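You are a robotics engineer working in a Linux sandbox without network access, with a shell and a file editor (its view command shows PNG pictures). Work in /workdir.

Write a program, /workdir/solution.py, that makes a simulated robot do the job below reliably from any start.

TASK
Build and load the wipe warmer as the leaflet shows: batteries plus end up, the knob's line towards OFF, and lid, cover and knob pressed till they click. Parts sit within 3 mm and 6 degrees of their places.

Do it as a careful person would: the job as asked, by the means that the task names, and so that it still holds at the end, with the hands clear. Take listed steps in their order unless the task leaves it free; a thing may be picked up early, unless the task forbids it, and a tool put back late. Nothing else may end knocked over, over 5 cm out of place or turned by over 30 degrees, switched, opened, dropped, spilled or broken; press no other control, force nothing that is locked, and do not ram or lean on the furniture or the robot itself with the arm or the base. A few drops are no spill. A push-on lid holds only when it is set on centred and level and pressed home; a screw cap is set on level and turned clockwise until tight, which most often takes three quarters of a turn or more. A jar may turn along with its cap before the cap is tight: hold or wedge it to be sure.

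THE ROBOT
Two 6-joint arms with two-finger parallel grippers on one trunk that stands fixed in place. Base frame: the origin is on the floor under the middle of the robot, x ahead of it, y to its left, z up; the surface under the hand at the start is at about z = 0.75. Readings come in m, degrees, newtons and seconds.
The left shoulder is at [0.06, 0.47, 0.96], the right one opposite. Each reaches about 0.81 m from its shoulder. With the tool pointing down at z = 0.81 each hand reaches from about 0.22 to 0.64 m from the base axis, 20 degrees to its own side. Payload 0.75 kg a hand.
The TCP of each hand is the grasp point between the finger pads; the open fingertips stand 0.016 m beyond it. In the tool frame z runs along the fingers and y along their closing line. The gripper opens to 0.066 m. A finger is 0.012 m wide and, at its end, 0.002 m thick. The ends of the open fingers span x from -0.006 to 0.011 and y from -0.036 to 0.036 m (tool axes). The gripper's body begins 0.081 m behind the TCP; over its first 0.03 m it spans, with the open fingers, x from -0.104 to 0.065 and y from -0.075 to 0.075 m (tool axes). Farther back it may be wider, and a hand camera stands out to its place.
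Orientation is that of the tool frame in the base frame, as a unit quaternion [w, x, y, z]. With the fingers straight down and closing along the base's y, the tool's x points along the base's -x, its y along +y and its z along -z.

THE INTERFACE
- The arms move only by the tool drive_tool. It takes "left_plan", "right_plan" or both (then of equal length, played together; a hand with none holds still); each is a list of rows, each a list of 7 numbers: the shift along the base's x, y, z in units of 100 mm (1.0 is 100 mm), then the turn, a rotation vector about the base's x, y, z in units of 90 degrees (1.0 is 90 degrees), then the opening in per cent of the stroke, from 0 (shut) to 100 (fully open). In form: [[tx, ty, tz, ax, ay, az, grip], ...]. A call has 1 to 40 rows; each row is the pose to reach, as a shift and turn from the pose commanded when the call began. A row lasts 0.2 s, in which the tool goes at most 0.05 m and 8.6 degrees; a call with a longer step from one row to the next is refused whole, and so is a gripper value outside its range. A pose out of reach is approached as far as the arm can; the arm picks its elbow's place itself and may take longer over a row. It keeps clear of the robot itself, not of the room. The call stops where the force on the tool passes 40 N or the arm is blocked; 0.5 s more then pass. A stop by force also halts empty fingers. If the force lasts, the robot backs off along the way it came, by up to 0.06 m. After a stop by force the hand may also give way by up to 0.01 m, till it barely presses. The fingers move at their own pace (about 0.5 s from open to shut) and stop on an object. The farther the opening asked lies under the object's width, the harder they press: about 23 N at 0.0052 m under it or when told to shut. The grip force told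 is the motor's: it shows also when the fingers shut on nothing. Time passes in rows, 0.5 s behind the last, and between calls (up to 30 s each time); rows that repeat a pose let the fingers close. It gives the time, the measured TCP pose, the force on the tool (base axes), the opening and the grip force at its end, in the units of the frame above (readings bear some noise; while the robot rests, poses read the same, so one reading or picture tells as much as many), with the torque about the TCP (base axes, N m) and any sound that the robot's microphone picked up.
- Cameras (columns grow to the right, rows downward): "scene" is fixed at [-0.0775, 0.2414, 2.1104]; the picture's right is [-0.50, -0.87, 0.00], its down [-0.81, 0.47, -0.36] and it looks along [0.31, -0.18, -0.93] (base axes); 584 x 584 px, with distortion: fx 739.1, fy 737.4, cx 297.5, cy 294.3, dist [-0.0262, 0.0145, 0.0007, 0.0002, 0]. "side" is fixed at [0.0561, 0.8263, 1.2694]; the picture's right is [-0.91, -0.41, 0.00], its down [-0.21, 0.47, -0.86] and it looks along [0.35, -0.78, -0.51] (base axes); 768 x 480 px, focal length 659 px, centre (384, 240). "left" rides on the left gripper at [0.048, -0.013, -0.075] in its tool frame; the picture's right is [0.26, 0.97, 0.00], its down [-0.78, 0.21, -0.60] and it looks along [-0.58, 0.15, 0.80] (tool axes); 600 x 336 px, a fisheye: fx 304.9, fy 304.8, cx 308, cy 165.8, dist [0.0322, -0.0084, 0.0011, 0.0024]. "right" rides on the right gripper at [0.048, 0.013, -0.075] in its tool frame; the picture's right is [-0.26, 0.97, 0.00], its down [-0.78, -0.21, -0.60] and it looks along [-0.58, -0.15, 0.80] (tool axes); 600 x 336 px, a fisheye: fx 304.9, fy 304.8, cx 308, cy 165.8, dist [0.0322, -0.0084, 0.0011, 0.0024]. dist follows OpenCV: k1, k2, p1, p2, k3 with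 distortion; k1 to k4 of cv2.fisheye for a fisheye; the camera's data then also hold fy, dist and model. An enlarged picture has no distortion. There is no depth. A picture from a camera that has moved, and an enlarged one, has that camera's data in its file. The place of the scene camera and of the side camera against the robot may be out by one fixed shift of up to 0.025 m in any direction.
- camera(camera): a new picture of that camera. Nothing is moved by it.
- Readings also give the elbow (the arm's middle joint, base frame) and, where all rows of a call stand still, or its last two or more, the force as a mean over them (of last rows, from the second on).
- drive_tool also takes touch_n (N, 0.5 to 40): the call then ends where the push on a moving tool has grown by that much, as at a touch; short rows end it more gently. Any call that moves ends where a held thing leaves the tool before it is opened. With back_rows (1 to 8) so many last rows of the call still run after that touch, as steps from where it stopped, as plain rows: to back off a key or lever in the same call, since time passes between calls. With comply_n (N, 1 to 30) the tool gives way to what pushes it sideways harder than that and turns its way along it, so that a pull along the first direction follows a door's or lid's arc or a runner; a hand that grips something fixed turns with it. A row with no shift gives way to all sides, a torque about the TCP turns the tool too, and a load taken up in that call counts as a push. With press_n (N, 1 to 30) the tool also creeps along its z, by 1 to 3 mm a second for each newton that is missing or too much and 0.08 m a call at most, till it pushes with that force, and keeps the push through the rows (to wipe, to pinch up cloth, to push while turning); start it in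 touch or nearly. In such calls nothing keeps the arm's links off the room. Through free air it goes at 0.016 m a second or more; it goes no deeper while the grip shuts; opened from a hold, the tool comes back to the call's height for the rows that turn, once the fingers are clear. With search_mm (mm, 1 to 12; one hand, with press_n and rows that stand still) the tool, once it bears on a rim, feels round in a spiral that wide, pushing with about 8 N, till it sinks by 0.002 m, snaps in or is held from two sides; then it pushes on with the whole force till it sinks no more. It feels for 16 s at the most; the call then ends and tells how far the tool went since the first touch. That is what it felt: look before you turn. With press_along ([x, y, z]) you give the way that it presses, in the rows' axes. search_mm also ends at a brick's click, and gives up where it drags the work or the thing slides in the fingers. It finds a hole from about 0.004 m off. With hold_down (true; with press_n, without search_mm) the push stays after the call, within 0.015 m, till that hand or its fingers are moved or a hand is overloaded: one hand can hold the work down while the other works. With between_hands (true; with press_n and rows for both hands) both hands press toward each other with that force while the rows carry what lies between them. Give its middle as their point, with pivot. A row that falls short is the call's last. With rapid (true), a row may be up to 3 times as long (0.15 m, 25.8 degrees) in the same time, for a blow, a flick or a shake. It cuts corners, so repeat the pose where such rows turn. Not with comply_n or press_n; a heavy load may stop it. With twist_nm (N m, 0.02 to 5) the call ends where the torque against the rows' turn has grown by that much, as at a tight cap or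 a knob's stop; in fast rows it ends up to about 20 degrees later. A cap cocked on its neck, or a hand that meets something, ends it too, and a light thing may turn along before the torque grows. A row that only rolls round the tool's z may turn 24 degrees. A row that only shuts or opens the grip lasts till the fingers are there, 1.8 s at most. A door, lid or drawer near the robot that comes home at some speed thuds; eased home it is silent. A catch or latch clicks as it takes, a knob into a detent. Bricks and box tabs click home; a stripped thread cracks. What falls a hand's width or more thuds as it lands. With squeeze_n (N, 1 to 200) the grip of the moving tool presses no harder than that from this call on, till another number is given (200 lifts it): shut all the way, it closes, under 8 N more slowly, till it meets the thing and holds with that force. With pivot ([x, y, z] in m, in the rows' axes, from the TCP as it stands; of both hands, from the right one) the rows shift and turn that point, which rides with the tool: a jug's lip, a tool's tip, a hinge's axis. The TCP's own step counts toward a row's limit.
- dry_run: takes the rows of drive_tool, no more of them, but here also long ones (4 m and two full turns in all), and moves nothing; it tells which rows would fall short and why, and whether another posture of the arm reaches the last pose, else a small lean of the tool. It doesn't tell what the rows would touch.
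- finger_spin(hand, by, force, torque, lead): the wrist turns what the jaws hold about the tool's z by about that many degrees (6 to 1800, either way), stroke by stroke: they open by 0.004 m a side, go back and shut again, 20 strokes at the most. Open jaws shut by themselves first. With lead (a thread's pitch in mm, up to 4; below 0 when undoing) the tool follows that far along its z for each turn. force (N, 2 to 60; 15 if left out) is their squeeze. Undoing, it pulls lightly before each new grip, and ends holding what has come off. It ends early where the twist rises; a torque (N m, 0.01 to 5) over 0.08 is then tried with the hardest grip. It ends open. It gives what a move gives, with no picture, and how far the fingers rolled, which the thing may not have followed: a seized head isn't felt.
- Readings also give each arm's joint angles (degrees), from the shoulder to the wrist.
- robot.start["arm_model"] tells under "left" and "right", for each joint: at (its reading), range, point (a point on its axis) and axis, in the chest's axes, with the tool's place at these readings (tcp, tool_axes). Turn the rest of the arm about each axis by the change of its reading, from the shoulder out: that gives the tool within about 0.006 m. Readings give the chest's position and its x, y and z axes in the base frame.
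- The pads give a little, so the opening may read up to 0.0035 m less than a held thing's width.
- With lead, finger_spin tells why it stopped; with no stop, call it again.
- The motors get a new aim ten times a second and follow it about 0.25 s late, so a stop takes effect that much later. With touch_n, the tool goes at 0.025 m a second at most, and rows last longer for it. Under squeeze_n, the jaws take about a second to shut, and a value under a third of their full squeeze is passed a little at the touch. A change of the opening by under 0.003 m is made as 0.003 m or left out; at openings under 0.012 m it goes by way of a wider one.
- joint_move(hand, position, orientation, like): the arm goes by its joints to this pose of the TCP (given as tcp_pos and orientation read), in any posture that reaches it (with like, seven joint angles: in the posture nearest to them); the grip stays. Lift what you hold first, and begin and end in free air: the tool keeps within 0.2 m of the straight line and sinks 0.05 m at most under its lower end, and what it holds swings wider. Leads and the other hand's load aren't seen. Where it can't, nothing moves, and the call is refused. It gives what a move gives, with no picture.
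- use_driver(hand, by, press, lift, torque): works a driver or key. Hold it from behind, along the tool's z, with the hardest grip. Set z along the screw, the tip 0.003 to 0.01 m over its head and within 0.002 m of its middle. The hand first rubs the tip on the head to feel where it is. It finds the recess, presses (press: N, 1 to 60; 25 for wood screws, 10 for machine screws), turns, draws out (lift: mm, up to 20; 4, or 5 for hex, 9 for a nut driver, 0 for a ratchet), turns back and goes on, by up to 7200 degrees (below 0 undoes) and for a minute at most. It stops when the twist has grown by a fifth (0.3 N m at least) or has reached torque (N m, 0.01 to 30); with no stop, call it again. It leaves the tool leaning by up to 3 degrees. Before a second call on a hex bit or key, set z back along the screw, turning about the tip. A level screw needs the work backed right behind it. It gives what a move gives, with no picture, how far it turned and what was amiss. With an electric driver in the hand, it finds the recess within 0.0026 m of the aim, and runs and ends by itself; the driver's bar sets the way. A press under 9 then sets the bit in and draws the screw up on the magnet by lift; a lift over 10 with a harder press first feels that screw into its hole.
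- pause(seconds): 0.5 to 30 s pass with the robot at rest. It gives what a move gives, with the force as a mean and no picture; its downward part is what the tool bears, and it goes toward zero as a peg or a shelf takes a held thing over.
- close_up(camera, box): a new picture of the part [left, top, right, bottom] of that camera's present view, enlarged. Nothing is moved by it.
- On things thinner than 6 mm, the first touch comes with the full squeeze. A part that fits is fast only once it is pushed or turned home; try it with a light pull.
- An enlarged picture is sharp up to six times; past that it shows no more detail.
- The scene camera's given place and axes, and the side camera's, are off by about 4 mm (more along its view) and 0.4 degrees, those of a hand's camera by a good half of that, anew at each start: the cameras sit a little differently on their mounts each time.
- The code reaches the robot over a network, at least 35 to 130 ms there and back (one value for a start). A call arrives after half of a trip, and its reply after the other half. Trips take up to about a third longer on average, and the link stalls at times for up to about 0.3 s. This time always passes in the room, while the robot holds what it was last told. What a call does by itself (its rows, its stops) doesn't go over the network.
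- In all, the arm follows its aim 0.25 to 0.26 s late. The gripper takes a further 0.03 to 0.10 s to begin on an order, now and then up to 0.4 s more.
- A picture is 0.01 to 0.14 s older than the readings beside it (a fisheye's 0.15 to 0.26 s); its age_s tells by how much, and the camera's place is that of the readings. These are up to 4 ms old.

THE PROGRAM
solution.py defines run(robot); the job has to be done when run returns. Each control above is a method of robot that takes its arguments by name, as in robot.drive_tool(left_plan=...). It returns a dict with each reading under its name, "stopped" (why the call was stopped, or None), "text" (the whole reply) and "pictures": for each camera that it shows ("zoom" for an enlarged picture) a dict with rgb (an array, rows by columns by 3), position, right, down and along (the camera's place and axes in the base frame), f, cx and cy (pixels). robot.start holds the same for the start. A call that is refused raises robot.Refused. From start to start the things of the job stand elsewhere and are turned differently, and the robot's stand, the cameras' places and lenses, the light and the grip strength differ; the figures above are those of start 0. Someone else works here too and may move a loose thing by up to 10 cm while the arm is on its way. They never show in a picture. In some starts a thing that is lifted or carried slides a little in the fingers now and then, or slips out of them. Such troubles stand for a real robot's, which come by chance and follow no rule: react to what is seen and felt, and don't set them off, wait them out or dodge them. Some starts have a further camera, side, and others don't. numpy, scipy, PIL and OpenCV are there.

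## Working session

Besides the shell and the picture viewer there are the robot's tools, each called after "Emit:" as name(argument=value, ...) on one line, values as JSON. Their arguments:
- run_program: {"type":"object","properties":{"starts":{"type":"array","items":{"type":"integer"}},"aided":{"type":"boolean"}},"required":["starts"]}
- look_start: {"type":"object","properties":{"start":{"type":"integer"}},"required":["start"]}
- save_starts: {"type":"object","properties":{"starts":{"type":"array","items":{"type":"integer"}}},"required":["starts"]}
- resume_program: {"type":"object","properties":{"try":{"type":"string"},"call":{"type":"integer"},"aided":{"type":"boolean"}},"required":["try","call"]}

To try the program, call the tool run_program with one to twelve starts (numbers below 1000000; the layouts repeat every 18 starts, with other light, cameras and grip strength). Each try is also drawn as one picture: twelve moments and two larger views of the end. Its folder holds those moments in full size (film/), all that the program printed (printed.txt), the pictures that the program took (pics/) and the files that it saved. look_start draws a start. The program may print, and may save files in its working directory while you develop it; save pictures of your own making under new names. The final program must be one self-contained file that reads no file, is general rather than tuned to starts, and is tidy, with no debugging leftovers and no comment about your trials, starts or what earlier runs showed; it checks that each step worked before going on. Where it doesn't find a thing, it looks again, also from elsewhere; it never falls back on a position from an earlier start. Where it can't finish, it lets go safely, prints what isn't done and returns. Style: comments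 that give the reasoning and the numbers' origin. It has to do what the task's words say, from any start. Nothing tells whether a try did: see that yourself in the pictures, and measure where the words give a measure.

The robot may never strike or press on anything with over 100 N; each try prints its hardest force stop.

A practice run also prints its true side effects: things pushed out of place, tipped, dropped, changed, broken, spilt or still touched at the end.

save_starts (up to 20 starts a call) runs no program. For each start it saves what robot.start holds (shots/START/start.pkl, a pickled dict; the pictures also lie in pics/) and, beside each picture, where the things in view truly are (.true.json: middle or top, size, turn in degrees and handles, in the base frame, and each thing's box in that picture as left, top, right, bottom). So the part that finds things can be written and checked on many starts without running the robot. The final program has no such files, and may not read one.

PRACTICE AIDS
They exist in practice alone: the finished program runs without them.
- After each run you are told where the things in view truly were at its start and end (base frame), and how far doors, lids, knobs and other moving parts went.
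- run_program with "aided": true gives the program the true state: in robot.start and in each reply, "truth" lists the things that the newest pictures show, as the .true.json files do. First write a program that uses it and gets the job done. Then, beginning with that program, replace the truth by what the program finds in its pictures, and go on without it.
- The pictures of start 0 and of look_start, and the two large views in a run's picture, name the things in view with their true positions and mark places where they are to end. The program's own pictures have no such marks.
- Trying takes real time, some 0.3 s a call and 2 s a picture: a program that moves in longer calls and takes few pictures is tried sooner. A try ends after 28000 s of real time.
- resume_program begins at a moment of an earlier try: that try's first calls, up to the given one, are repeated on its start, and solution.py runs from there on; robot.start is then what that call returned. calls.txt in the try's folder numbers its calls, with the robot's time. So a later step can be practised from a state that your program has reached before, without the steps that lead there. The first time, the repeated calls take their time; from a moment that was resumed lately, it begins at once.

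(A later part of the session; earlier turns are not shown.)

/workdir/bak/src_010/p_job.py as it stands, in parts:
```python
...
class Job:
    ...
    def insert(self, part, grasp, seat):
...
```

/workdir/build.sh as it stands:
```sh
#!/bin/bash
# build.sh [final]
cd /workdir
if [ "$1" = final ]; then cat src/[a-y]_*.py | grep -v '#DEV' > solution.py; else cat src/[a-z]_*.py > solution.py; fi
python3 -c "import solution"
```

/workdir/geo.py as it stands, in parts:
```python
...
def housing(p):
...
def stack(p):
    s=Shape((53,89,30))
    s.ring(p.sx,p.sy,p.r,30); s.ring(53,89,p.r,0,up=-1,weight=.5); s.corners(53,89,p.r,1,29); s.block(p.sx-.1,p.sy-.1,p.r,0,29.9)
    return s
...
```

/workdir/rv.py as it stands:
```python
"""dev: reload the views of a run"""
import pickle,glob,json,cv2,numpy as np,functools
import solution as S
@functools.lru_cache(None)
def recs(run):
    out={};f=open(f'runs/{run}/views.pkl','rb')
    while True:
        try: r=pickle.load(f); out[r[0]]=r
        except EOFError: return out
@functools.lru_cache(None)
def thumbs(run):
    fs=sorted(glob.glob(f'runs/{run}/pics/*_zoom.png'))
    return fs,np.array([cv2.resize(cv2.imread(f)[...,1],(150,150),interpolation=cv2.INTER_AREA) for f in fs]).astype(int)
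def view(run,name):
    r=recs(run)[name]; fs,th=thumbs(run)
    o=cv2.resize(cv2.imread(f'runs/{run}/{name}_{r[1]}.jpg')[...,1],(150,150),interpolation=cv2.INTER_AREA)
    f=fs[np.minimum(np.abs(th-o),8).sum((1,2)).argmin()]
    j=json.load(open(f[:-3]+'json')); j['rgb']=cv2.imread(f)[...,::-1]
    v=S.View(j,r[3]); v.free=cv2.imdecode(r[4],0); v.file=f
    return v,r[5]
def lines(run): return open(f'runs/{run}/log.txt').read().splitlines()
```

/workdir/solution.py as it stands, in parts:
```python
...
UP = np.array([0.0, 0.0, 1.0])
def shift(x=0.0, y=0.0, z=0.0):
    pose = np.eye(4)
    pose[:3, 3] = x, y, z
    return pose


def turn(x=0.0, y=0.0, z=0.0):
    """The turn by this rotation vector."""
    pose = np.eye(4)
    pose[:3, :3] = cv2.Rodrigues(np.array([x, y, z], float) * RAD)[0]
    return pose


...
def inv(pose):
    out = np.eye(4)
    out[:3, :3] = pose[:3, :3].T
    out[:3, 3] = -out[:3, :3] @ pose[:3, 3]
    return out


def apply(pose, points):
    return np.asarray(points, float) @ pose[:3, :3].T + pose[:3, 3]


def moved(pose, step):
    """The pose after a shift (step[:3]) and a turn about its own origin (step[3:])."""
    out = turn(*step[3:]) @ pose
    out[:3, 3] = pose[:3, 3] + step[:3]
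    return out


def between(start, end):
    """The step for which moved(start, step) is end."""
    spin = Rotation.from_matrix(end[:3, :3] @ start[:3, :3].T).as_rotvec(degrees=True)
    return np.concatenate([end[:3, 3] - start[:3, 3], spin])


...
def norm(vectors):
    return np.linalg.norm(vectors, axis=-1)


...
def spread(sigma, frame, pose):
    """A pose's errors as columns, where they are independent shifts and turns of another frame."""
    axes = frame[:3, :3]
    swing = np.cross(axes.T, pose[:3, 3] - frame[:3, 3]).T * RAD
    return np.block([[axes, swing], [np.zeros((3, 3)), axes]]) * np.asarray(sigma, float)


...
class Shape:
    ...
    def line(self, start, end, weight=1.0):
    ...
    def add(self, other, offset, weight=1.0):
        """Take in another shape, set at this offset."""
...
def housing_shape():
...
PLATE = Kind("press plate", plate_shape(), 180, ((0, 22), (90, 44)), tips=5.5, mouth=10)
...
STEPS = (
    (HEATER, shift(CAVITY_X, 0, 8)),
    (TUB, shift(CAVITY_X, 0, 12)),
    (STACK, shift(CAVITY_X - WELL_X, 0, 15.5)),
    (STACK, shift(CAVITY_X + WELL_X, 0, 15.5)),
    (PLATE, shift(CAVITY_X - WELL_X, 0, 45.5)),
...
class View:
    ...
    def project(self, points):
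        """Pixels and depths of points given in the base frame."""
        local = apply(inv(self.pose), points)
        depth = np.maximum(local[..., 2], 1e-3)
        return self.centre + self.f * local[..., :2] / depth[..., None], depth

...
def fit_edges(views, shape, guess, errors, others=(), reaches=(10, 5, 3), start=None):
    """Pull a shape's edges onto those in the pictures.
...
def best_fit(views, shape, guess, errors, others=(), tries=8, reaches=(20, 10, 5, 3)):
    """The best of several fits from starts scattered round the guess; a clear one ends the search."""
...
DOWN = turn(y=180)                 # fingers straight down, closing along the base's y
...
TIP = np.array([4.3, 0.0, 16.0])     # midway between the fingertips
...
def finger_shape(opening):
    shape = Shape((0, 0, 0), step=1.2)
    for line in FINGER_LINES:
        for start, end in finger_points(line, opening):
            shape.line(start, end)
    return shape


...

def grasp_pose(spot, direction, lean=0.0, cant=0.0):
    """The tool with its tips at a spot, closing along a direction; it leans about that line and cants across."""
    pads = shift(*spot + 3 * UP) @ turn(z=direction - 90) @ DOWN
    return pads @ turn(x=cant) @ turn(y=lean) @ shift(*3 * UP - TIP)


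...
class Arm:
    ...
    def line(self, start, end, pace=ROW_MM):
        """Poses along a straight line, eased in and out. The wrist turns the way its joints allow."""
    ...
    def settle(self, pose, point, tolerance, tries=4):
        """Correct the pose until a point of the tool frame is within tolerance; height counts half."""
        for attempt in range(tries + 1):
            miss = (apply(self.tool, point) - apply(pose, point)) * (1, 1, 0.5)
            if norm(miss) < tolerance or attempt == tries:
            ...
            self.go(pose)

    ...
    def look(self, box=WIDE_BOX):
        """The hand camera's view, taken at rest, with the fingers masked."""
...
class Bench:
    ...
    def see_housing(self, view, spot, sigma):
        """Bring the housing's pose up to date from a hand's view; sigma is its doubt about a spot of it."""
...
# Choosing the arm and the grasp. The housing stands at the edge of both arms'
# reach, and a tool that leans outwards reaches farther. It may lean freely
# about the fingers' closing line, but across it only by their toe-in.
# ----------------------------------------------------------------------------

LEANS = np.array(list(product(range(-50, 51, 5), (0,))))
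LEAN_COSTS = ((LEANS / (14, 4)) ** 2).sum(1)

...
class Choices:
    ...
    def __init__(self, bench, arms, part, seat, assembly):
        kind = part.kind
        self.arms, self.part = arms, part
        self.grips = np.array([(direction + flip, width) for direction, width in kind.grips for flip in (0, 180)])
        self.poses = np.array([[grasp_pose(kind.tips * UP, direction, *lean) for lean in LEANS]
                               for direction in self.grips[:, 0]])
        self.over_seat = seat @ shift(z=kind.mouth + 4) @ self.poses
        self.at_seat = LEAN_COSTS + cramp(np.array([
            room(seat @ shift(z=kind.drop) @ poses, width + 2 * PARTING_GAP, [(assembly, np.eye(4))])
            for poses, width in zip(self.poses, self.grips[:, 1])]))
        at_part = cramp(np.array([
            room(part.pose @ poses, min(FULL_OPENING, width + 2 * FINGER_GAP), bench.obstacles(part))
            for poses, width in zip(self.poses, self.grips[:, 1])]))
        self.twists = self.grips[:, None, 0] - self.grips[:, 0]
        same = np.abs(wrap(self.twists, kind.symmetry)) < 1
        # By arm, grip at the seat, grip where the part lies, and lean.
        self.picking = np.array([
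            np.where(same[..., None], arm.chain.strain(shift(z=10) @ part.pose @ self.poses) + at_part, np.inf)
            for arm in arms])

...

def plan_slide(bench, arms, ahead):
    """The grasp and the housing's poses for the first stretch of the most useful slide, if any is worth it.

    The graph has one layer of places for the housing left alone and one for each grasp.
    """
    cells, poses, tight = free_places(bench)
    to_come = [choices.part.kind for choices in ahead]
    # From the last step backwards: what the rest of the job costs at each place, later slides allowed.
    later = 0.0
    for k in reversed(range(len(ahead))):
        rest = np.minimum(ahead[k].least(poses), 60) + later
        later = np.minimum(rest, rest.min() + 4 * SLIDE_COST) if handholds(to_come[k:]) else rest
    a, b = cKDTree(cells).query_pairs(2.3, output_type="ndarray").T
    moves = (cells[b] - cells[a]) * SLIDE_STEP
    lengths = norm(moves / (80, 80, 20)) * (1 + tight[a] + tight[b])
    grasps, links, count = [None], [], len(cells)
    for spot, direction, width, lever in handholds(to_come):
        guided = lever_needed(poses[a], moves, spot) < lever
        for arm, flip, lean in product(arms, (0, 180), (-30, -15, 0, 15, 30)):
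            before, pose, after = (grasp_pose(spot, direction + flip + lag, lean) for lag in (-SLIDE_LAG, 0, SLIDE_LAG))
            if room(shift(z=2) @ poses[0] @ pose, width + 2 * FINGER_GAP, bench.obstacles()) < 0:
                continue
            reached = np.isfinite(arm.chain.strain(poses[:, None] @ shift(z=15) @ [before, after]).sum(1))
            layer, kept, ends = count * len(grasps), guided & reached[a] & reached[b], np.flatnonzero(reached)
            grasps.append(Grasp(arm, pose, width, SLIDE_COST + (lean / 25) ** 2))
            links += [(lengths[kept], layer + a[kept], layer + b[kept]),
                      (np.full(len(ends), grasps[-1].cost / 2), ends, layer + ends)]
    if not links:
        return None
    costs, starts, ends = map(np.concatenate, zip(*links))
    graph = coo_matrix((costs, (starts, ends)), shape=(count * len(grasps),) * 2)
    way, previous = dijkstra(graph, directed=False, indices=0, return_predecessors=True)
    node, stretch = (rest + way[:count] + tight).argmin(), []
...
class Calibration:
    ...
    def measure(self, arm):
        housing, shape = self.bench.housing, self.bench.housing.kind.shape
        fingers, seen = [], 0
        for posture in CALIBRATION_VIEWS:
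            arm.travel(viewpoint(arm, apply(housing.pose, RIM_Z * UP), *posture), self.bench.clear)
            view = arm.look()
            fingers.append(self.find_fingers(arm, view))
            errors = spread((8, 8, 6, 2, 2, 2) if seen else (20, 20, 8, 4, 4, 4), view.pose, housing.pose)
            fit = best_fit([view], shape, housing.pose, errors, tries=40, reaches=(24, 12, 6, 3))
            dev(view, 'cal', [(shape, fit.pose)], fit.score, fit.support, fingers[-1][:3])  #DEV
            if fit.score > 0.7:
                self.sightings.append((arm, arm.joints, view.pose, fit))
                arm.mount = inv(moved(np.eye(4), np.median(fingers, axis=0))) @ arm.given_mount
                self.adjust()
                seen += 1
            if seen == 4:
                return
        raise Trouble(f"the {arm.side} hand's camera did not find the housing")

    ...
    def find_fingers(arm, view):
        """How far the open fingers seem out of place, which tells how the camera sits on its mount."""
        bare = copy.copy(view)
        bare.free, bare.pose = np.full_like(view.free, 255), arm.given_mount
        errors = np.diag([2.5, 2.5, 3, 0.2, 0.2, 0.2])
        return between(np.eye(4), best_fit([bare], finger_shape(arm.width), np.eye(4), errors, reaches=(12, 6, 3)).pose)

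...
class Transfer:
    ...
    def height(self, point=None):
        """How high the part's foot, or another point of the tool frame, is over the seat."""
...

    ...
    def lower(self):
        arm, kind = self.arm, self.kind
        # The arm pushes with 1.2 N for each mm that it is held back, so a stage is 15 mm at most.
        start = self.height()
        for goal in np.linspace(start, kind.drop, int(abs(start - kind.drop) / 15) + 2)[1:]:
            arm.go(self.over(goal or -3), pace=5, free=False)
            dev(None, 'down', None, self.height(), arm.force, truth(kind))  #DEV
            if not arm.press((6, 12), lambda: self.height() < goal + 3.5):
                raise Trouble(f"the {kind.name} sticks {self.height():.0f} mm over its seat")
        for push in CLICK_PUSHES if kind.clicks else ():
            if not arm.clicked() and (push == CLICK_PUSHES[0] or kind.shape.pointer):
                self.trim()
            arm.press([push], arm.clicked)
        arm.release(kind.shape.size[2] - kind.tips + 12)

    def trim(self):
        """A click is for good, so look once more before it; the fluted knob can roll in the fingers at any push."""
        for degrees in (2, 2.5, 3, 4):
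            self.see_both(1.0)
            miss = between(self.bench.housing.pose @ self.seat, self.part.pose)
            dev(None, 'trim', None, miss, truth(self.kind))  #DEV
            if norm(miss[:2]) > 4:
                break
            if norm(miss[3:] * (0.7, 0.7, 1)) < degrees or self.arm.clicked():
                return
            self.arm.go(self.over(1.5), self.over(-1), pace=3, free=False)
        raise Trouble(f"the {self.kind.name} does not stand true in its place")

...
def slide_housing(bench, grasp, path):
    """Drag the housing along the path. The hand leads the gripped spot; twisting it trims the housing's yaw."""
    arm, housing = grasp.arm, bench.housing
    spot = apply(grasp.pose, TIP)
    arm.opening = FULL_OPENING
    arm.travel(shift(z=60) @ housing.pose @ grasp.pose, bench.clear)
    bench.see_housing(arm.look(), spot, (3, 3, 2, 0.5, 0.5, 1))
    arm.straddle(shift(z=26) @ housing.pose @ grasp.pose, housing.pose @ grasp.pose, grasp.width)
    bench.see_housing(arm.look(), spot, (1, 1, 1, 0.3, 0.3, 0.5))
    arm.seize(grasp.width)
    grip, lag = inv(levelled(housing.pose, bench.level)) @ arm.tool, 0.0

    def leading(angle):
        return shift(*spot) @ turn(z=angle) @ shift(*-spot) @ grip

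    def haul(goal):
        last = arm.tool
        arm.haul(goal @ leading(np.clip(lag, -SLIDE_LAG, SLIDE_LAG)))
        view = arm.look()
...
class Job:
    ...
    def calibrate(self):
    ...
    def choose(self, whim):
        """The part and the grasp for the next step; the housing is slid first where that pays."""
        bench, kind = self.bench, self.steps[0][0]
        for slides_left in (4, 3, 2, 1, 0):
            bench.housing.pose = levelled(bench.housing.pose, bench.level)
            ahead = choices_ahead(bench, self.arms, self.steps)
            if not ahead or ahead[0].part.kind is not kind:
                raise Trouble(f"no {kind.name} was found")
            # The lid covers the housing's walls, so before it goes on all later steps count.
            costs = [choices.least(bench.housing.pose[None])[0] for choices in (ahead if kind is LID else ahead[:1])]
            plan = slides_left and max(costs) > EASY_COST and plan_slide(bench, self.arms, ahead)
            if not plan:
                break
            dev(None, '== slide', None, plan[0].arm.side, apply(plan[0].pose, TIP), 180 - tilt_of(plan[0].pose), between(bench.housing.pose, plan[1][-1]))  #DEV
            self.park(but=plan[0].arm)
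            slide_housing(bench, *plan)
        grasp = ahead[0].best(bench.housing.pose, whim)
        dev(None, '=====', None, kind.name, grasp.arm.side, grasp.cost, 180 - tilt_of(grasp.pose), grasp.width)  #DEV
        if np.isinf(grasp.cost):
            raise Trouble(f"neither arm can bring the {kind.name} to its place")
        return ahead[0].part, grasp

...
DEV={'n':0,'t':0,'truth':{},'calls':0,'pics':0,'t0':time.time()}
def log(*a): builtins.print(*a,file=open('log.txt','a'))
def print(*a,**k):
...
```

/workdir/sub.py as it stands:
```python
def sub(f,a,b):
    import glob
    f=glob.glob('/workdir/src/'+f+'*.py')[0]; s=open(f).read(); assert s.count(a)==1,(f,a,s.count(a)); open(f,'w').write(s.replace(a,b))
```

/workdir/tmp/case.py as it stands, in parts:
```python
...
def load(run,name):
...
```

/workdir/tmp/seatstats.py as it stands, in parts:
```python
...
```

```bash
cd /workdir && cat > tmp/sit2.py <<'E'
import sys,copy,re; sys.path.insert(0,'/workdir')
from solution import *
import rv,glob
for f in sorted(glob.glob('runs/022*/log.txt')+glob.glob('runs/018*/log.txt')):
    run=f.split('/')[1]; n=-1; prev=None
    for l in open(f):
        w=l.split()
        if len(w)<4 or '!!' in l: continue
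        if w[2]=='=====': k=w[3]
        if w[3]=='hous': prev=w[2]
        if w[3]=='sits' and k=='press':
            v,(p,)=rv.view(run,w[2]); H=rv.recs(run)[prev][5][0]
            hs=housing_shape()
            for kind,seat in STEPS[:4]: hs.add(kind.shape,seat[:3,3])
            out=[]
            for T in (np.eye(4),shift(z=5)@turn(y=11),shift(z=5)@turn(y=-11),shift(z=5)@turn(x=6.5),shift(z=5)@turn(x=-6.5)):
                pose=p@inv(T); shape=PLATE.shape; top=shift(z=15); others=[(hs,pose@inv(p)@H)]
                errors=spread((1,1,2,1,1,3),pose@top,pose)
                fit=fit_edges([v],shape,pose,errors,others,(7,4,3)); m=between(pose@top,fit.pose@top)
                ok=fit.score>.55 and norm(m[:2])<3 and m[2]<4.5 and norm(m[3:])<6
                errors=spread((1,1,2.5,3,3,3),pose@top,pose)
                f2=best_fit([v],shape,pose,errors,others,12,(12,6,3)); m2=between(pose@top,f2.pose@top)
                out.append('%s %.2f z%.1f t%.1f / %.2f z%.1f t%.1f'%('OK' if ok else '--',fit.score,m[2],norm(m[3:]),f2.score,m2[2],norm(m2[3:])))
            print(run[9:],' | '.join(out))
E
OMP_NUM_THREADS=1 python3 tmp/sit2.py
```

```text
108 OK 0.84 z-0.9 t0.2 / 0.92 z-3.5 t2.4 | OK 0.75 z-0.3 t2.2 / 0.78 z0.4 t3.1 | OK 0.82 z1.4 t3.6 / 0.88 z0.4 t3.6 | OK 0.90 z1.7 t1.7 / 0.91 z1.3 t3.3 | OK 0.94 z0.9 t2.0 / 0.94 z0.5 t4.4
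108 OK 0.92 z-0.4 t0.5 / 0.93 z-1.9 t2.7 | OK 0.78 z1.8 t1.6 / 0.93 z1.3 t5.9 | OK 0.82 z2.3 t2.9 / 0.95 z1.8 t13.1 | OK 0.93 z1.7 t2.1 / 0.92 z1.6 t3.6 | OK 0.80 z2.8 t1.4 / 0.93 z1.8 t3.6
109 OK 0.96 z-0.1 t0.1 / 0.95 z0.0 t1.2 | -- 0.54 z0.3 t1.3 / 0.91 z3.3 t10.5 | -- 0.85 z5.4 t3.3 / 0.93 z1.0 t8.6 | OK 0.82 z1.4 t2.2 / 0.89 z2.1 t2.5 | OK 0.80 z0.7 t1.5 / 0.92 z0.9 t2.4
109 OK 0.96 z-0.2 t1.2 / 0.97 z0.1 t0.7 | OK 0.64 z3.9 t0.9 / 0.92 z0.9 t6.0 | -- 0.91 z6.1 t4.7 / 0.97 z4.9 t7.9 | OK 0.92 z1.7 t0.2 / 0.91 z2.9 t7.3 | OK 0.81 z1.4 t0.9 / 0.94 z0.9 t1.8
110 OK 0.96 z-0.1 t0.2 / 0.94 z-0.2 t0.8 | OK 0.75 z-0.3 t1.3 / 0.81 z2.0 t3.3 | OK 0.80 z1.4 t1.3 / 0.82 z1.0 t2.8 | OK 0.81 z1.1 t1.2 / 0.91 z3.4 t3.8 | OK 0.81 z2.6 t2.0 / 0.96 z4.6 t6.1
110 OK 0.98 z0.1 t0.2 / 0.94 z-0.2 t1.1 | OK 0.80 z1.6 t3.3 / 0.90 z1.6 t6.5 | -- 0.82 z4.6 t2.5 / 0.93 z1.8 t12.1 | OK 0.89 z-0.1 t1.0 / 0.90 z-0.1 t1.6 | OK 0.85 z2.6 t1.7 / 0.95 z1.8 t2.8
111 OK 0.97 z0.0 t0.2 / 0.98 z-0.1 t1.1 | OK 0.84 z3.3 t0.7 / 0.95 z3.0 t11.0 | OK 0.88 z-1.2 t1.9 / 0.90 z1.0 t8.5 | OK 0.90 z1.3 t1.6 / 0.90 z1.1 t2.4 | OK 0.94 z1.8 t1.7 / 0.94 z0.1 t3.7
111 OK 0.98 z-0.5 t0.9 / 0.97 z-0.4 t2.6 | OK 0.79 z-0.4 t1.7 / 0.94 z0.6 t9.4 | OK 0.83 z4.4 t2.9 / 0.91 z0.9 t9.5 | OK 0.93 z0.7 t0.2 / 0.93 z0.8 t0.3 | OK 0.93 z-0.2 t1.1 / 0.93 z0.2 t2.3
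112 OK 0.84 z-1.5 t0.3 / 0.83 z-1.9 t3.2 | OK 0.87 z-2.3 t1.1 / 0.89 z-2.3 t5.0 | OK 0.86 z-0.3 t0.2 / 0.89 z2.1 t2.8 | OK 0.83 z2.6 t0.7 / 0.89 z3.2 t2.0 | OK 0.79 z2.5 t1.2 / 0.87 z1.5 t4.5
112 OK 0.91 z-0.8 t1.1 / 0.91 z-1.6 t1.0 | OK 0.79 z1.8 t2.4 / 0.91 z0.7 t7.3 | OK 0.79 z-0.9 t0.8 / 0.81 z1.0 t7.5 | OK 0.90 z2.2 t1.4 / 0.89 z1.6 t2.8 | OK 0.95 z0.9 t1.8 / 0.94 z3.2 t4.8
113 OK 0.97 z-0.1 t0.1 / 0.96 z-0.5 t0.6 | OK 0.78 z1.4 t0.8 / 0.84 z2.4 t3.0 | OK 0.62 z2.5 t0.6 / 0.68 z-0.5 t6.9 | OK 0.80 z-1.9 t0.7 / 0.93 z2.1 t3.7 | OK 0.85 z-0.6 t0.8 / 0.80 z-0.8 t1.9
113 OK 0.94 z-0.8 t1.2 / 0.94 z-0.4 t0.5 | OK 0.65 z1.7 t1.2 / 0.90 z0.1 t6.1 | -- 0.80 z5.0 t3.5 / 0.93 z2.3 t9.5 | OK 0.90 z1.7 t0.8 / 0.91 z1.8 t1.3 | OK 0.95 z-0.3 t0.9 / 0.93 z0.5 t1.3
114 OK 0.95 z0.2 t0.4 / 0.95 z-0.0 t0.6 | OK 0.78 z1.4 t2.3 / 0.81 z2.7 t3.8 | OK 0.56 z2.2 t0.4 / 0.89 z4.8 t10.8 | OK 0.78 z1.3 t1.7 / 0.90 z4.1 t5.1 | OK 0.66 z-0.4 t1.4 / 0.92 z5.3 t5.9
114 OK 0.89 z-0.1 t0.2 / 0.90 z-0.2 t0.4 | OK 0.68 z0.3 t1.5 / 0.87 z0.9 t10.7 | -- 0.81 z5.4 t5.0 / 0.93 z0.7 t10.6 | OK 0.93 z1.6 t1.4 / 0.92 z2.6 t2.1 | OK 0.87 z0.4 t2.3 / 0.91 z1.8 t3.8
115 OK 0.99 z0.2 t0.4 / 0.99 z0.2 t0.5 | OK 0.83 z1.9 t1.4 / 0.87 z3.3 t3.0 | OK 0.78 z0.9 t1.3 / 0.81 z-0.1 t3.8 | OK 0.88 z2.2 t1.2 / 0.95 z4.3 t4.5 | OK 0.82 z3.6 t1.4 / 0.97 z4.8 t6.3
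115 OK 0.93 z-0.5 t0.3 / 0.92 z-2.0 t2.5 | OK 0.73 z2.2 t2.3 / 0.92 z1.3 t8.3 | OK 0.82 z3.2 t3.0 / 0.88 z0.5 t6.3 | OK 0.93 z2.4 t1.2 / 0.93 z2.3 t2.3 | OK 0.88 z2.2 t1.1 / 0.95 z1.6 t3.0
116 OK 0.93 z0.0 t0.4 / 0.90 z0.2 t0.9 | OK 0.79 z1.7 t3.4 / 0.84 z3.9 t5.1 | OK 0.80 z1.8 t3.4 / 0.76 z-0.8 t5.0 | OK 0.80 z2.5 t1.8 / 0.88 z4.3 t6.1 | OK 0.78 z-0.1 t1.3 / 0.79 z-0.6 t2.5
116 OK 0.86 z-0.3 t0.4 / 0.88 z-2.3 t3.6 | OK 0.78 z1.7 t0.4 / 0.83 z0.8 t1.9 | OK 0.80 z1.8 t2.8 / 0.83 z2.2 t11.2 | OK 0.83 z1.2 t0.3 / 0.86 z0.3 t2.4 | OK 0.81 z2.2 t1.1 / 0.90 z0.8 t3.3
117 OK 0.98 z0.4 t0.3 / 0.96 z0.3 t0.5 | OK 0.84 z-0.0 t1.9 / 0.96 z0.2 t6.1 | OK 0.82 z1.7 t3.5 / 0.93 z-1.2 t6.8 | OK 0.93 z1.6 t1.5 / 0.94 z1.3 t2.5 | OK 0.85 z2.0 t1.1 / 0.94 z1.2 t2.6
117 OK 0.96 z-0.2 t0.1 / 0.96 z-0.3 t0.2 | -- 0.76 z4.6 t2.8 / 0.95 z4.7 t9.4 | OK 0.74 z1.7 t1.6 / 0.97 z3.2 t10.6 | OK 0.88 z3.5 t3.0 / 0.96 z4.8 t5.7 | -- 0.81 z5.4 t3.5 / 0.95 z4.5 t6.1
118 OK 0.92 z-0.7 t0.3 / 0.91 z-1.2 t0.3 | OK 0.86 z-4.1 t0.6 / 0.94 z-4.7 t3.3 | OK 0.61 z2.6 t1.5 / 0.88 z-4.5 t1.3 | OK 0.78 z-0.9 t1.5 / 0.86 z-1.8 t6.3 | OK 0.91 z-0.9 t0.4 / 0.89 z-1.1 t1.9
118 OK 0.95 z-0.2 t0.7 / 0.94 z-0.4 t1.3 | OK 0.72 z-0.6 t1.6 / 0.92 z3.7 t8.7 | OK 0.71 z1.6 t3.5 / 0.87 z1.1 t4.8 | OK 0.85 z2.4 t2.3 / 0.88 z3.1 t2.8 | OK 0.84 z4.0 t3.1 / 0.89 z3.9 t7.3
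119 OK 0.95 z-0.3 t0.8 / 0.91 z-0.8 t1.5 | OK 0.76 z0.9 t2.0 / 0.83 z2.1 t4.0 | OK 0.62 z1.8 t2.3 / 0.83 z-1.9 t4.1 | OK 0.84 z2.0 t1.7 / 0.85 z4.8 t4.0 | OK 0.77 z1.9 t1.8 / 0.78 z1.1 t2.6
119 OK 0.97 z0.1 t0.1 / 0.96 z-0.1 t2.2 | OK 0.58 z-2.4 t2.3 / 0.89 z2.2 t11.1 | OK 0.80 z-0.9 t2.2 / 0.88 z2.5 t6.7 | OK 0.92 z3.2 t2.0 / 0.95 z2.0 t3.5 | OK 0.92 z0.2 t1.5 / 0.94 z0.3 t2.0
120 OK 0.98 z0.5 t0.3 / 0.94 z0.6 t1.2 | OK 0.80 z2.2 t1.7 / 0.87 z0.1 t4.2 | OK 0.68 z0.3 t2.4 / 0.89 z-0.1 t12.4 | OK 0.88 z2.4 t0.8 / 0.86 z0.3 t1.8 | OK 0.89 z1.8 t0.8 / 0.83 z-0.2 t3.4
120 OK 0.97 z-0.0 t0.2 / 0.94 z-0.3 t1.7 | OK 0.80 z0.2 t1.6 / 0.84 z0.3 t4.5 | OK 0.82 z4.1 t2.8 / 0.96 z1.3 t13.1 | OK 0.91 z1.5 t1.2 / 0.92 z1.2 t3.2 | OK 0.92 z1.9 t1.0 / 0.90 z1.0 t2.9
121 OK 0.97 z-0.4 t0.6 / 0.96 z-0.4 t0.9 | OK 0.77 z0.4 t1.6 / 0.79 z0.9 t2.9 | OK 0.71 z2.0 t2.4 / 0.82 z0.1 t3.9 | OK 0.89 z2.9 t1.6 / 0.94 z4.5 t6.3 | OK 0.83 z2.5 t1.9 / 0.83 z2.5 t3.2
121 OK 0.91 z0.1 t0.4 / 0.89 z-1.1 t1.6 | OK 0.74 z4.4 t1.7 / 0.89 z0.7 t12.9 | OK 0.81 z1.1 t1.6 / 0.91 z-0.3 t7.5 | OK 0.90 z2.6 t1.4 / 0.89 z0.9 t2.3 | OK 0.90 z0.6 t1.7 / 0.89 z0.4 t2.0
122 OK 0.97 z-0.6 t0.7 / 0.94 z-0.2 t1.2 | OK 0.82 z-0.4 t1.3 / 0.84 z-0.5 t3.1 | OK 0.84 z0.1 t2.3 / 0.86 z-1.2 t4.8 | OK 0.90 z3.3 t1.6 / 0.90 z1.9 t3.8 | OK 0.89 z0.2 t2.1 / 0.89 z2.3 t4.1
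122 OK 0.92 z-0.3 t0.5 / 0.91 z-0.8 t1.0 | OK 0.68 z1.8 t1.2 / 0.93 z1.0 t11.2 | -- 0.60 z5.0 t3.0 / 0.94 z2.6 t9.7 | OK 0.90 z1.4 t1.5 / 0.90 z1.6 t2.3 | OK 0.86 z1.0 t1.5 / 0.89 z0.7 t2.6
123 OK 0.93 z0.3 t0.2 / 0.91 z-0.2 t0.9 | -- 0.50 z-0.8 t0.3 / 0.94 z1.4 t11.2 | OK 0.81 z-0.7 t1.7 / 0.87 z1.2 t11.1 | OK 0.93 z1.7 t1.0 / 0.90 z1.6 t1.9 | OK 0.86 z0.8 t2.2 / 0.87 z0.9 t3.3
123 OK 0.99 z-0.6 t0.1 / 0.99 z-0.6 t0.5 | OK 0.88 z4.2 t0.7 / 0.94 z0.6 t1.2 | OK 0.86 z-2.3 t0.4 / 0.86 z3.5 t6.4 | OK 0.84 z3.2 t0.6 / 0.93 z2.3 t2.4 | OK 0.78 z2.4 t0.7 / 0.89 z2.3 t1.4
124 OK 0.97 z-0.1 t0.1 / 0.93 z-2.2 t1.5 | OK 0.64 z0.7 t1.7 / 0.90 z1.2 t9.6 | OK 0.85 z3.5 t2.9 / 0.94 z1.3 t12.3 | OK 0.92 z1.0 t1.1 / 0.94 z1.4 t2.1 | OK 0.80 z0.9 t1.2 / 0.92 z0.7 t2.4
124 OK 0.93 z-0.2 t0.3 / 0.95 z-1.4 t2.7 | OK 0.64 z1.0 t1.5 / 0.88 z1.3 t9.4 | OK 0.85 z3.5 t3.4 / 0.89 z0.6 t6.3 | OK 0.90 z1.1 t0.8 / 0.93 z0.3 t2.8 | OK 0.82 z1.8 t1.2 / 0.91 z0.7 t3.1
125 OK 0.99 z-0.8 t0.2 / 0.99 z-0.9 t1.1 | OK 0.75 z0.7 t0.8 / 0.80 z1.9 t2.3 | OK 0.77 z2.1 t1.9 / 0.84 z1.0 t2.8 | OK 0.76 z2.3 t1.6 / 0.92 z2.7 t3.7 | OK 0.74 z0.9 t1.4 / 0.96 z4.1 t6.6
125 OK 0.96 z-0.3 t0.6 / 0.94 z-1.6 t1.9 | OK 0.72 z4.1 t1.3 / 0.96 z1.2 t12.7 | OK 0.81 z0.5 t1.9 / 0.90 z-0.5 t7.7 | OK 0.95 z1.2 t1.6 / 0.95 z0.8 t2.7 | OK 0.97 z0.4 t1.8 / 0.96 z0.7 t3.4
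```

```bash
cd /workdir && python3 - <<'E'
from sub import sub
# no cants
sub('k_',"""# reach, and a tool that leans outwards reaches farther. It may lean freely
# about the fingers' closing line, but across it only by their toe-in.""","""# reach, and a tool that leans outwards reaches farther. It can lean only about
# the fingers' closing line, for a gripped part squares itself to the pads.""")
sub('k_',"""LEANS = np.array(list(product(range(-50, 51, 5), (0,))))
LEAN_COSTS = ((LEANS / (14, 4)) ** 2).sum(1)""","""LEANS = np.arange(-50, 51, 2.5)
LEAN_COSTS = (LEANS / 14) ** 2""")
sub('k_',"grasp_pose(kind.tips * UP, direction, *lean)","grasp_pose(kind.tips * UP, direction, lean)")
sub('h_','''def grasp_pose(spot, direction, lean=0.0, cant=0.0):
    """The tool with its tips at a spot, closing along a direction; it leans about that line and cants across."""
    pads = shift(*spot + 3 * UP) @ turn(z=direction - 90) @ DOWN
    return pads @ turn(x=cant) @ turn(y=lean) @ shift(*3 * UP - TIP)''','''def grasp_pose(spot, direction, lean):
    """The tool with its tips at a spot, closing along a direction and leaning about that line."""
    pads = shift(*spot + 3 * UP) @ turn(z=direction - 90) @ DOWN
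    return pads @ turn(y=lean) @ shift(*3 * UP - TIP)''')
# slide whim
sub('k_',"def plan_slide(bench, arms, ahead):","def plan_slide(bench, arms, ahead, whim):")
sub('k_',"    grasps, links, count = [None], [], len(cells)\n","    grasps, links, count, chance = [None], [], len(cells), np.random.default_rng(whim)\n")
sub('k_',"SLIDE_COST + (lean / 25) ** 2))","SLIDE_COST + (lean / 25) ** 2 + whim * chance.random()))")
sub('p_',"plan_slide(bench, self.arms, ahead)","plan_slide(bench, self.arms, ahead, whim)")
sub('m_',"""    bench.see_housing(arm.look(), spot, (1, 1, 1, 0.3, 0.3, 0.5))
    arm.seize""","""    bench.see_housing(arm.look(), spot, (1, 1, 1, 0.3, 0.3, 0.5))
    arm.settle(housing.pose @ grasp.pose, TIP, 1.5, tries=2)
    arm.seize""")
# fingers
sub('l_',"""            fingers.append(self.find_fingers(arm, view))
""","""            fingers.append(self.find_fingers(arm, view))
            best = max(fit.score for fit in fingers)
            shifts = [between(np.eye(4), fit.pose) for fit in fingers if fit.score > best - 0.12]
            arm.mount = inv(moved(np.eye(4), np.median(shifts, axis=0))) @ arm.given_mount
""")
sub('l_',"fit.support, fingers[-1][:3])","fit.support, fingers[-1].pose[:3, 3], fingers[-1].score)")
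sub('l_',"""                arm.mount = inv(moved(np.eye(4), np.median(fingers, axis=0))) @ arm.given_mount
""","")
sub('l_','''        """How far the open fingers seem out of place, which tells how the camera sits on its mount."""''','''        """Fit the open fingers. How far they seem out of place tells how the camera sits on its mount."""''')
sub('l_',"""        errors = np.diag([2.5, 2.5, 3, 0.2, 0.2, 0.2])
        return between(np.eye(4), best_fit([bare], finger_shape(arm.width), np.eye(4), errors, reaches=(12, 6, 3)).pose)""","""        errors = np.diag([2.5, 2.5, 3, 0.2, 0.2, 0.2])
        return best_fit([bare], finger_shape(arm.width), np.eye(4), errors, tries=40, reaches=(20, 12, 6, 3))""")
# felt height, trim
sub('m_',"""        start = self.height()
        for goal""","""        start, spare = self.height(), 4.5 if kind.clicks else 3.0      # an open catch keeps a part 2 mm up
        for goal""")
sub('m_',"lambda: self.height() < goal + 3.5","lambda: self.height() < goal + spare")
sub('m_',"norm(miss[3:] * (0.7, 0.7, 1)) < degrees","norm(miss[3:] * (0.7, 0.7, 1.4 if self.kind.shape.pointer else 1)) < degrees")
E
./build.sh; cat > tmp/fing4.py <<'E'
import sys,copy,time; sys.path.insert(0,'/workdir')
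import numpy as np,cv2,json,glob,pickle
import solution as S, rv
st=pickle.load(open('shots/0/start.pkl','rb'))
class R: start=st
arms={s:S.Arm(R,s) for s in('left','right')}
for run in [f.split('/')[1] for p in sys.argv[1:] for f in sorted(glob.glob(f'runs/{p}*/log.txt'))]:
  for side,names in (('left',range(2,6)),('right',range(6,10))):
    t=time.time(); fs=[S.Calibration.find_fingers(arms[side],rv.view(run,'v%03d'%n)[0]) for n in names]
    P=np.array([f.pose[:3,3] for f in fs]); print(run,side,np.median(P,0),'ptp %.1f'%np.ptp(P,axis=0).max(),[round(f.score,2) for f in fs],round(time.time()-t,1),flush=True)
E
export OMP_NUM_THREADS=1; (python3 tmp/fing4.py 022 014 > tmp/p0.txt & python3 tmp/fing4.py 015 > tmp/p1.txt; wait); cat tmp/p0.txt tmp/p1.txt
```

```text
022_start117 left [ 2.3 -3.6 -2.7] ptp 0.5 [0.86, 0.83, 0.89, 0.91] 2.8
022_start117 right [-2.2  2.6  2.5] ptp 0.3 [0.91, 0.95, 0.95, 0.91] 0.2
022_start118 left [ 2.5 -0.2 -0.6] ptp 0.2 [0.89, 0.86, 0.89, 0.93] 2.1
022_start118 right [-3.3  0.4 -0.5] ptp 0.2 [0.95, 0.96, 0.93, 0.89] 0.2
022_start119 left [ 2.5  2.2 -0.6] ptp 0.1 [0.87, 0.89, 0.87, 0.94] 2.1
022_start119 right [-0.6  2.9  1.9] ptp 0.3 [0.88, 0.92, 0.96, 0.89] 0.2
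022_start120 left [ 1.2  2.5 -2.1] ptp 0.3 [0.94, 0.81, 0.86, 0.95] 2.5
022_start120 right [-2.6 -0.3  1.4] ptp 0.2 [0.86, 0.94, 0.93, 0.89] 0.6
022_start121 left [ 0.1 -0.6 -2.6] ptp 0.4 [0.89, 0.89, 0.93, 0.93] 1.1
022_start121 right [-0.1  1.  -2. ] ptp 0.4 [0.87, 0.86, 0.94, 0.9] 1.1
022_start122 left [ 2.9  1.  -0.5] ptp 0.2 [0.95, 0.88, 0.92, 0.93] 1.6
022_start122 right [-1.8  0.4  0.5] ptp 0.3 [0.95, 0.94, 0.96, 0.93] 0.2
022_start123 left [1.5 0.4 1.8] ptp 0.3 [0.92, 0.9, 0.92, 0.94] 1.0
022_start123 right [-0.4  1.5 -3.4] ptp 0.2 [0.93, 0.94, 0.92, 0.94] 0.2
022_start124 left [ 3.5 -0.9 -1.9] ptp 0.3 [0.92, 0.86, 0.93, 0.94] 1.4
022_start124 right [-0.4  1.   1.8] ptp 0.1 [0.9, 0.92, 0.95, 0.91] 0.1
022_start125 left [ 0.7  0.4 -0.1] ptp 0.3 [0.93, 0.9, 0.91, 0.93] 1.2
022_start125 right [-0.8  1.5  0.3] ptp 0.6 [0.94, 0.96, 0.96, 0.92] 0.2
014_start56 left [0.9 1.6 0.8] ptp 0.2 [0.9, 0.88, 0.9, 0.92] 2.6
014_start56 right [-0.  -0.  -3.3] ptp 0.2 [0.94, 0.93, 0.94, 0.9] 0.2
014_start62 left [ 0.   1.6 -1.9] ptp 0.5 [0.9, 0.88, 0.91, 0.95] 1.7
014_start62 right [-1.   0.8  2.6] ptp 0.2 [0.94, 0.95, 0.96, 0.93] 0.2
014_start63 left [0.9 1.  3.3] ptp 0.4 [0.87, 0.87, 0.92, 0.89] 3.2
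014_start63 right [-1.4 -0.5 -3.3] ptp 0.2 [0.9, 0.93, 0.92, 0.89] 0.2
014_start68 left [0.9 0.9 1. ] ptp 0.2 [0.94, 0.94, 0.94, 0.92] 1.4
014_start68 right [ 0.9  2.5 -2.3] ptp 0.3 [0.92, 0.93, 0.94, 0.91] 0.1
015_start72 left [ 2.9 -3.  -0.6] ptp 0.1 [0.91, 0.88, 0.9, 0.95] 1.8
015_start72 right [-2.  -1.7  0.5] ptp 0.1 [0.91, 0.93, 0.92, 0.92] 0.2
015_start73 left [ 1.2 -0.4  0.3] ptp 0.4 [0.89, 0.83, 0.94, 0.94] 2.0
015_start73 right [-3.7 -1.2  1.9] ptp 0.3 [0.91, 0.95, 0.97, 0.92] 0.2
015_start75 left [-1.4  0.5 -0.7] ptp 0.2 [0.9, 0.86, 0.91, 0.92] 1.9
015_start75 right [ 1.6  1.2 -0.5] ptp 0.1 [0.94, 0.89, 0.96, 0.89] 0.2
015_start76 left [0.  2.  3.4] ptp 0.3 [0.92, 0.91, 0.84, 0.91] 2.3
015_start76 right [-1.   2.8 -2.5] ptp 0.2 [0.88, 0.91, 0.9, 0.9] 0.2
015_start77 left [-1.1  2.3  1.6] ptp 0.4 [0.89, 0.93, 0.86, 0.96] 2.0
015_start77 right [-1.6  0.7 -0.8] ptp 0.1 [0.9, 0.92, 0.95, 0.86] 0.6
015_start78 left [ 5.4 -0.8 -8. ] ptp 0.1 [0.87, 0.86, 0.93, 0.93] 2.4
015_start78 right [-3.2  0.5  2.6] ptp 0.1 [0.91, 0.91, 0.96, 0.9] 0.2
015_start79 left [-2.4 -1.  -2.7] ptp 0.2 [0.91, 0.87, 0.92, 0.94] 2.3
015_start79 right [-3.3  0.7  1.4] ptp 0.5 [0.9, 0.95, 0.94, 0.89] 0.2
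015_start82 left [-0.1  1.3  2. ] ptp 0.2 [0.91, 0.87, 0.92, 0.94] 1.7
015_start82 right [-1.5  1.9  1.8] ptp 0.5 [0.9, 0.95, 0.94, 0.87] 0.6
015_start83 left [ 1.1  1.3 -2.2] ptp 0.1 [0.88, 0.82, 0.88, 0.93] 2.6
015_start83 right [-3.2 -0.7 -2.1] ptp 0.2 [0.92, 0.94, 0.94, 0.92] 0.2
015_start84 left [ 2.2 -0.4 -1.1] ptp 0.2 [0.94, 0.89, 0.91, 0.96] 1.6
015_start84 right [-1.5  2.9 -1.2] ptp 0.2 [0.89, 0.95, 0.87, 0.88] 1.0
015_start85 left [ 3.7 -2.6 -1.1] ptp 0.3 [0.88, 0.92, 0.92, 0.95] 1.3
015_start85 right [-1.4  0.9  1.4] ptp 0.3 [0.9, 0.91, 0.93, 0.91] 0.2
015_start89 left [-2.9 -2.3  3.9] ptp 0.3 [0.93, 0.9, 0.91, 0.93] 1.6
015_start89 right [1.  1.  1.6] ptp 0.4 [0.96, 0.96, 0.95, 0.9] 0.2
```

```bash
cd /workdir && python3 - <<'E'
import glob,cv2,numpy as np,rv
from solution import *
ims=[]
for f in sorted(glob.glob('runs/018*/log.txt')+glob.glob('runs/022*/log.txt')):
    run=f.split('/')[1]; L=[l.split() for l in open(f) if ' sits ' in l or ' hous ' in l]
    v,(H,)=rv.view(run,L[-2][2])
    g=np.stack(np.meshgrid(np.linspace(35,115,280),np.linspace(0,-70,245)),-1)
    P=apply(H,np.concatenate([g,np.full(g.shape[:2]+(1,),64)],-1))
    px=v.project(P)[0].astype(np.float32); im=cv2.remap(v.rgb[...,::-1].copy(),px,None,cv2.INTER_CUBIC)
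    cv2.putText(im,run[9:],(5,20),0,.6,(0,255,255),2); ims.append(im)
cv2.imwrite('tmp/m.png',np.vstack([np.hstack(ims[i:i+6]) for i in range(0,18,6)]))
E
```

```text
(no output)
```

View /workdir/tmp/m.png

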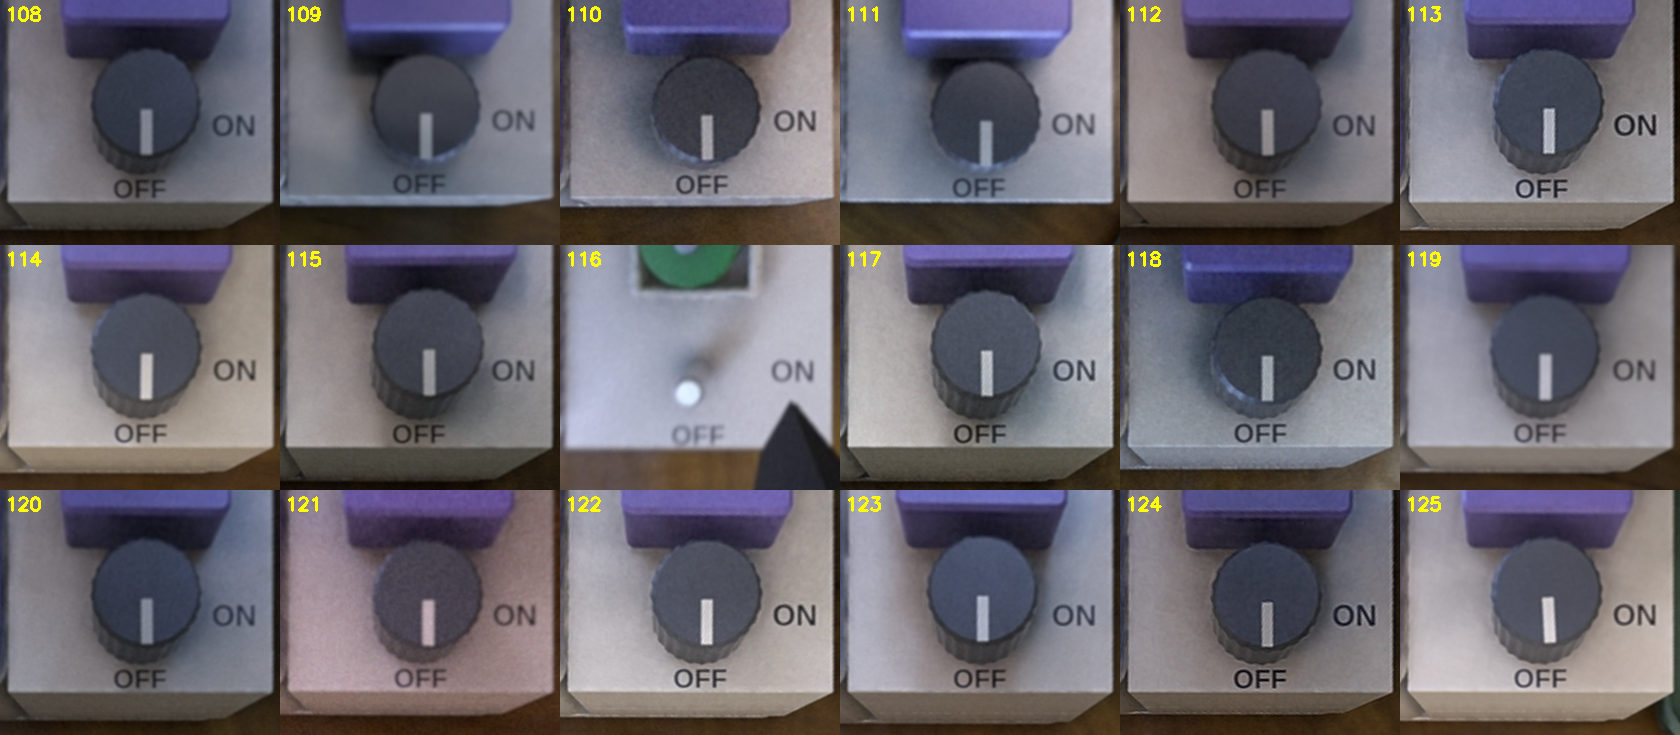

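```bash
cd /workdir && python3 - <<'E'
from sub import sub
sub('p_',"""            except Trouble as trouble:
                print(f"{title}, attempt {attempt + 1}: {trouble}")
""","""            except Exception as trouble:      # a refused call or a degenerate fit must not leave a hand stuck either
                if not isinstance(trouble, Trouble): print(__import__('traceback').format_exc())  #DEV
                print(f"{title}, attempt {attempt + 1}: {trouble}")
""")
sub('p_',"    def calibrate(self):\n","    def calibrate(self, attempt):\n")
sub('p_',"if calibration.worst > 15 or","if calibration.worst > 8 + 2 * attempt or")
sub('p_','lambda attempt: self.calibrate())','self.calibrate)')
E
./build.sh; grep -n "^DROP\|^TOPPLE" solution.py; cp -r src bak/src_023
```

```text
2095:DROP=0.0
2118:TOPPLE=0
```

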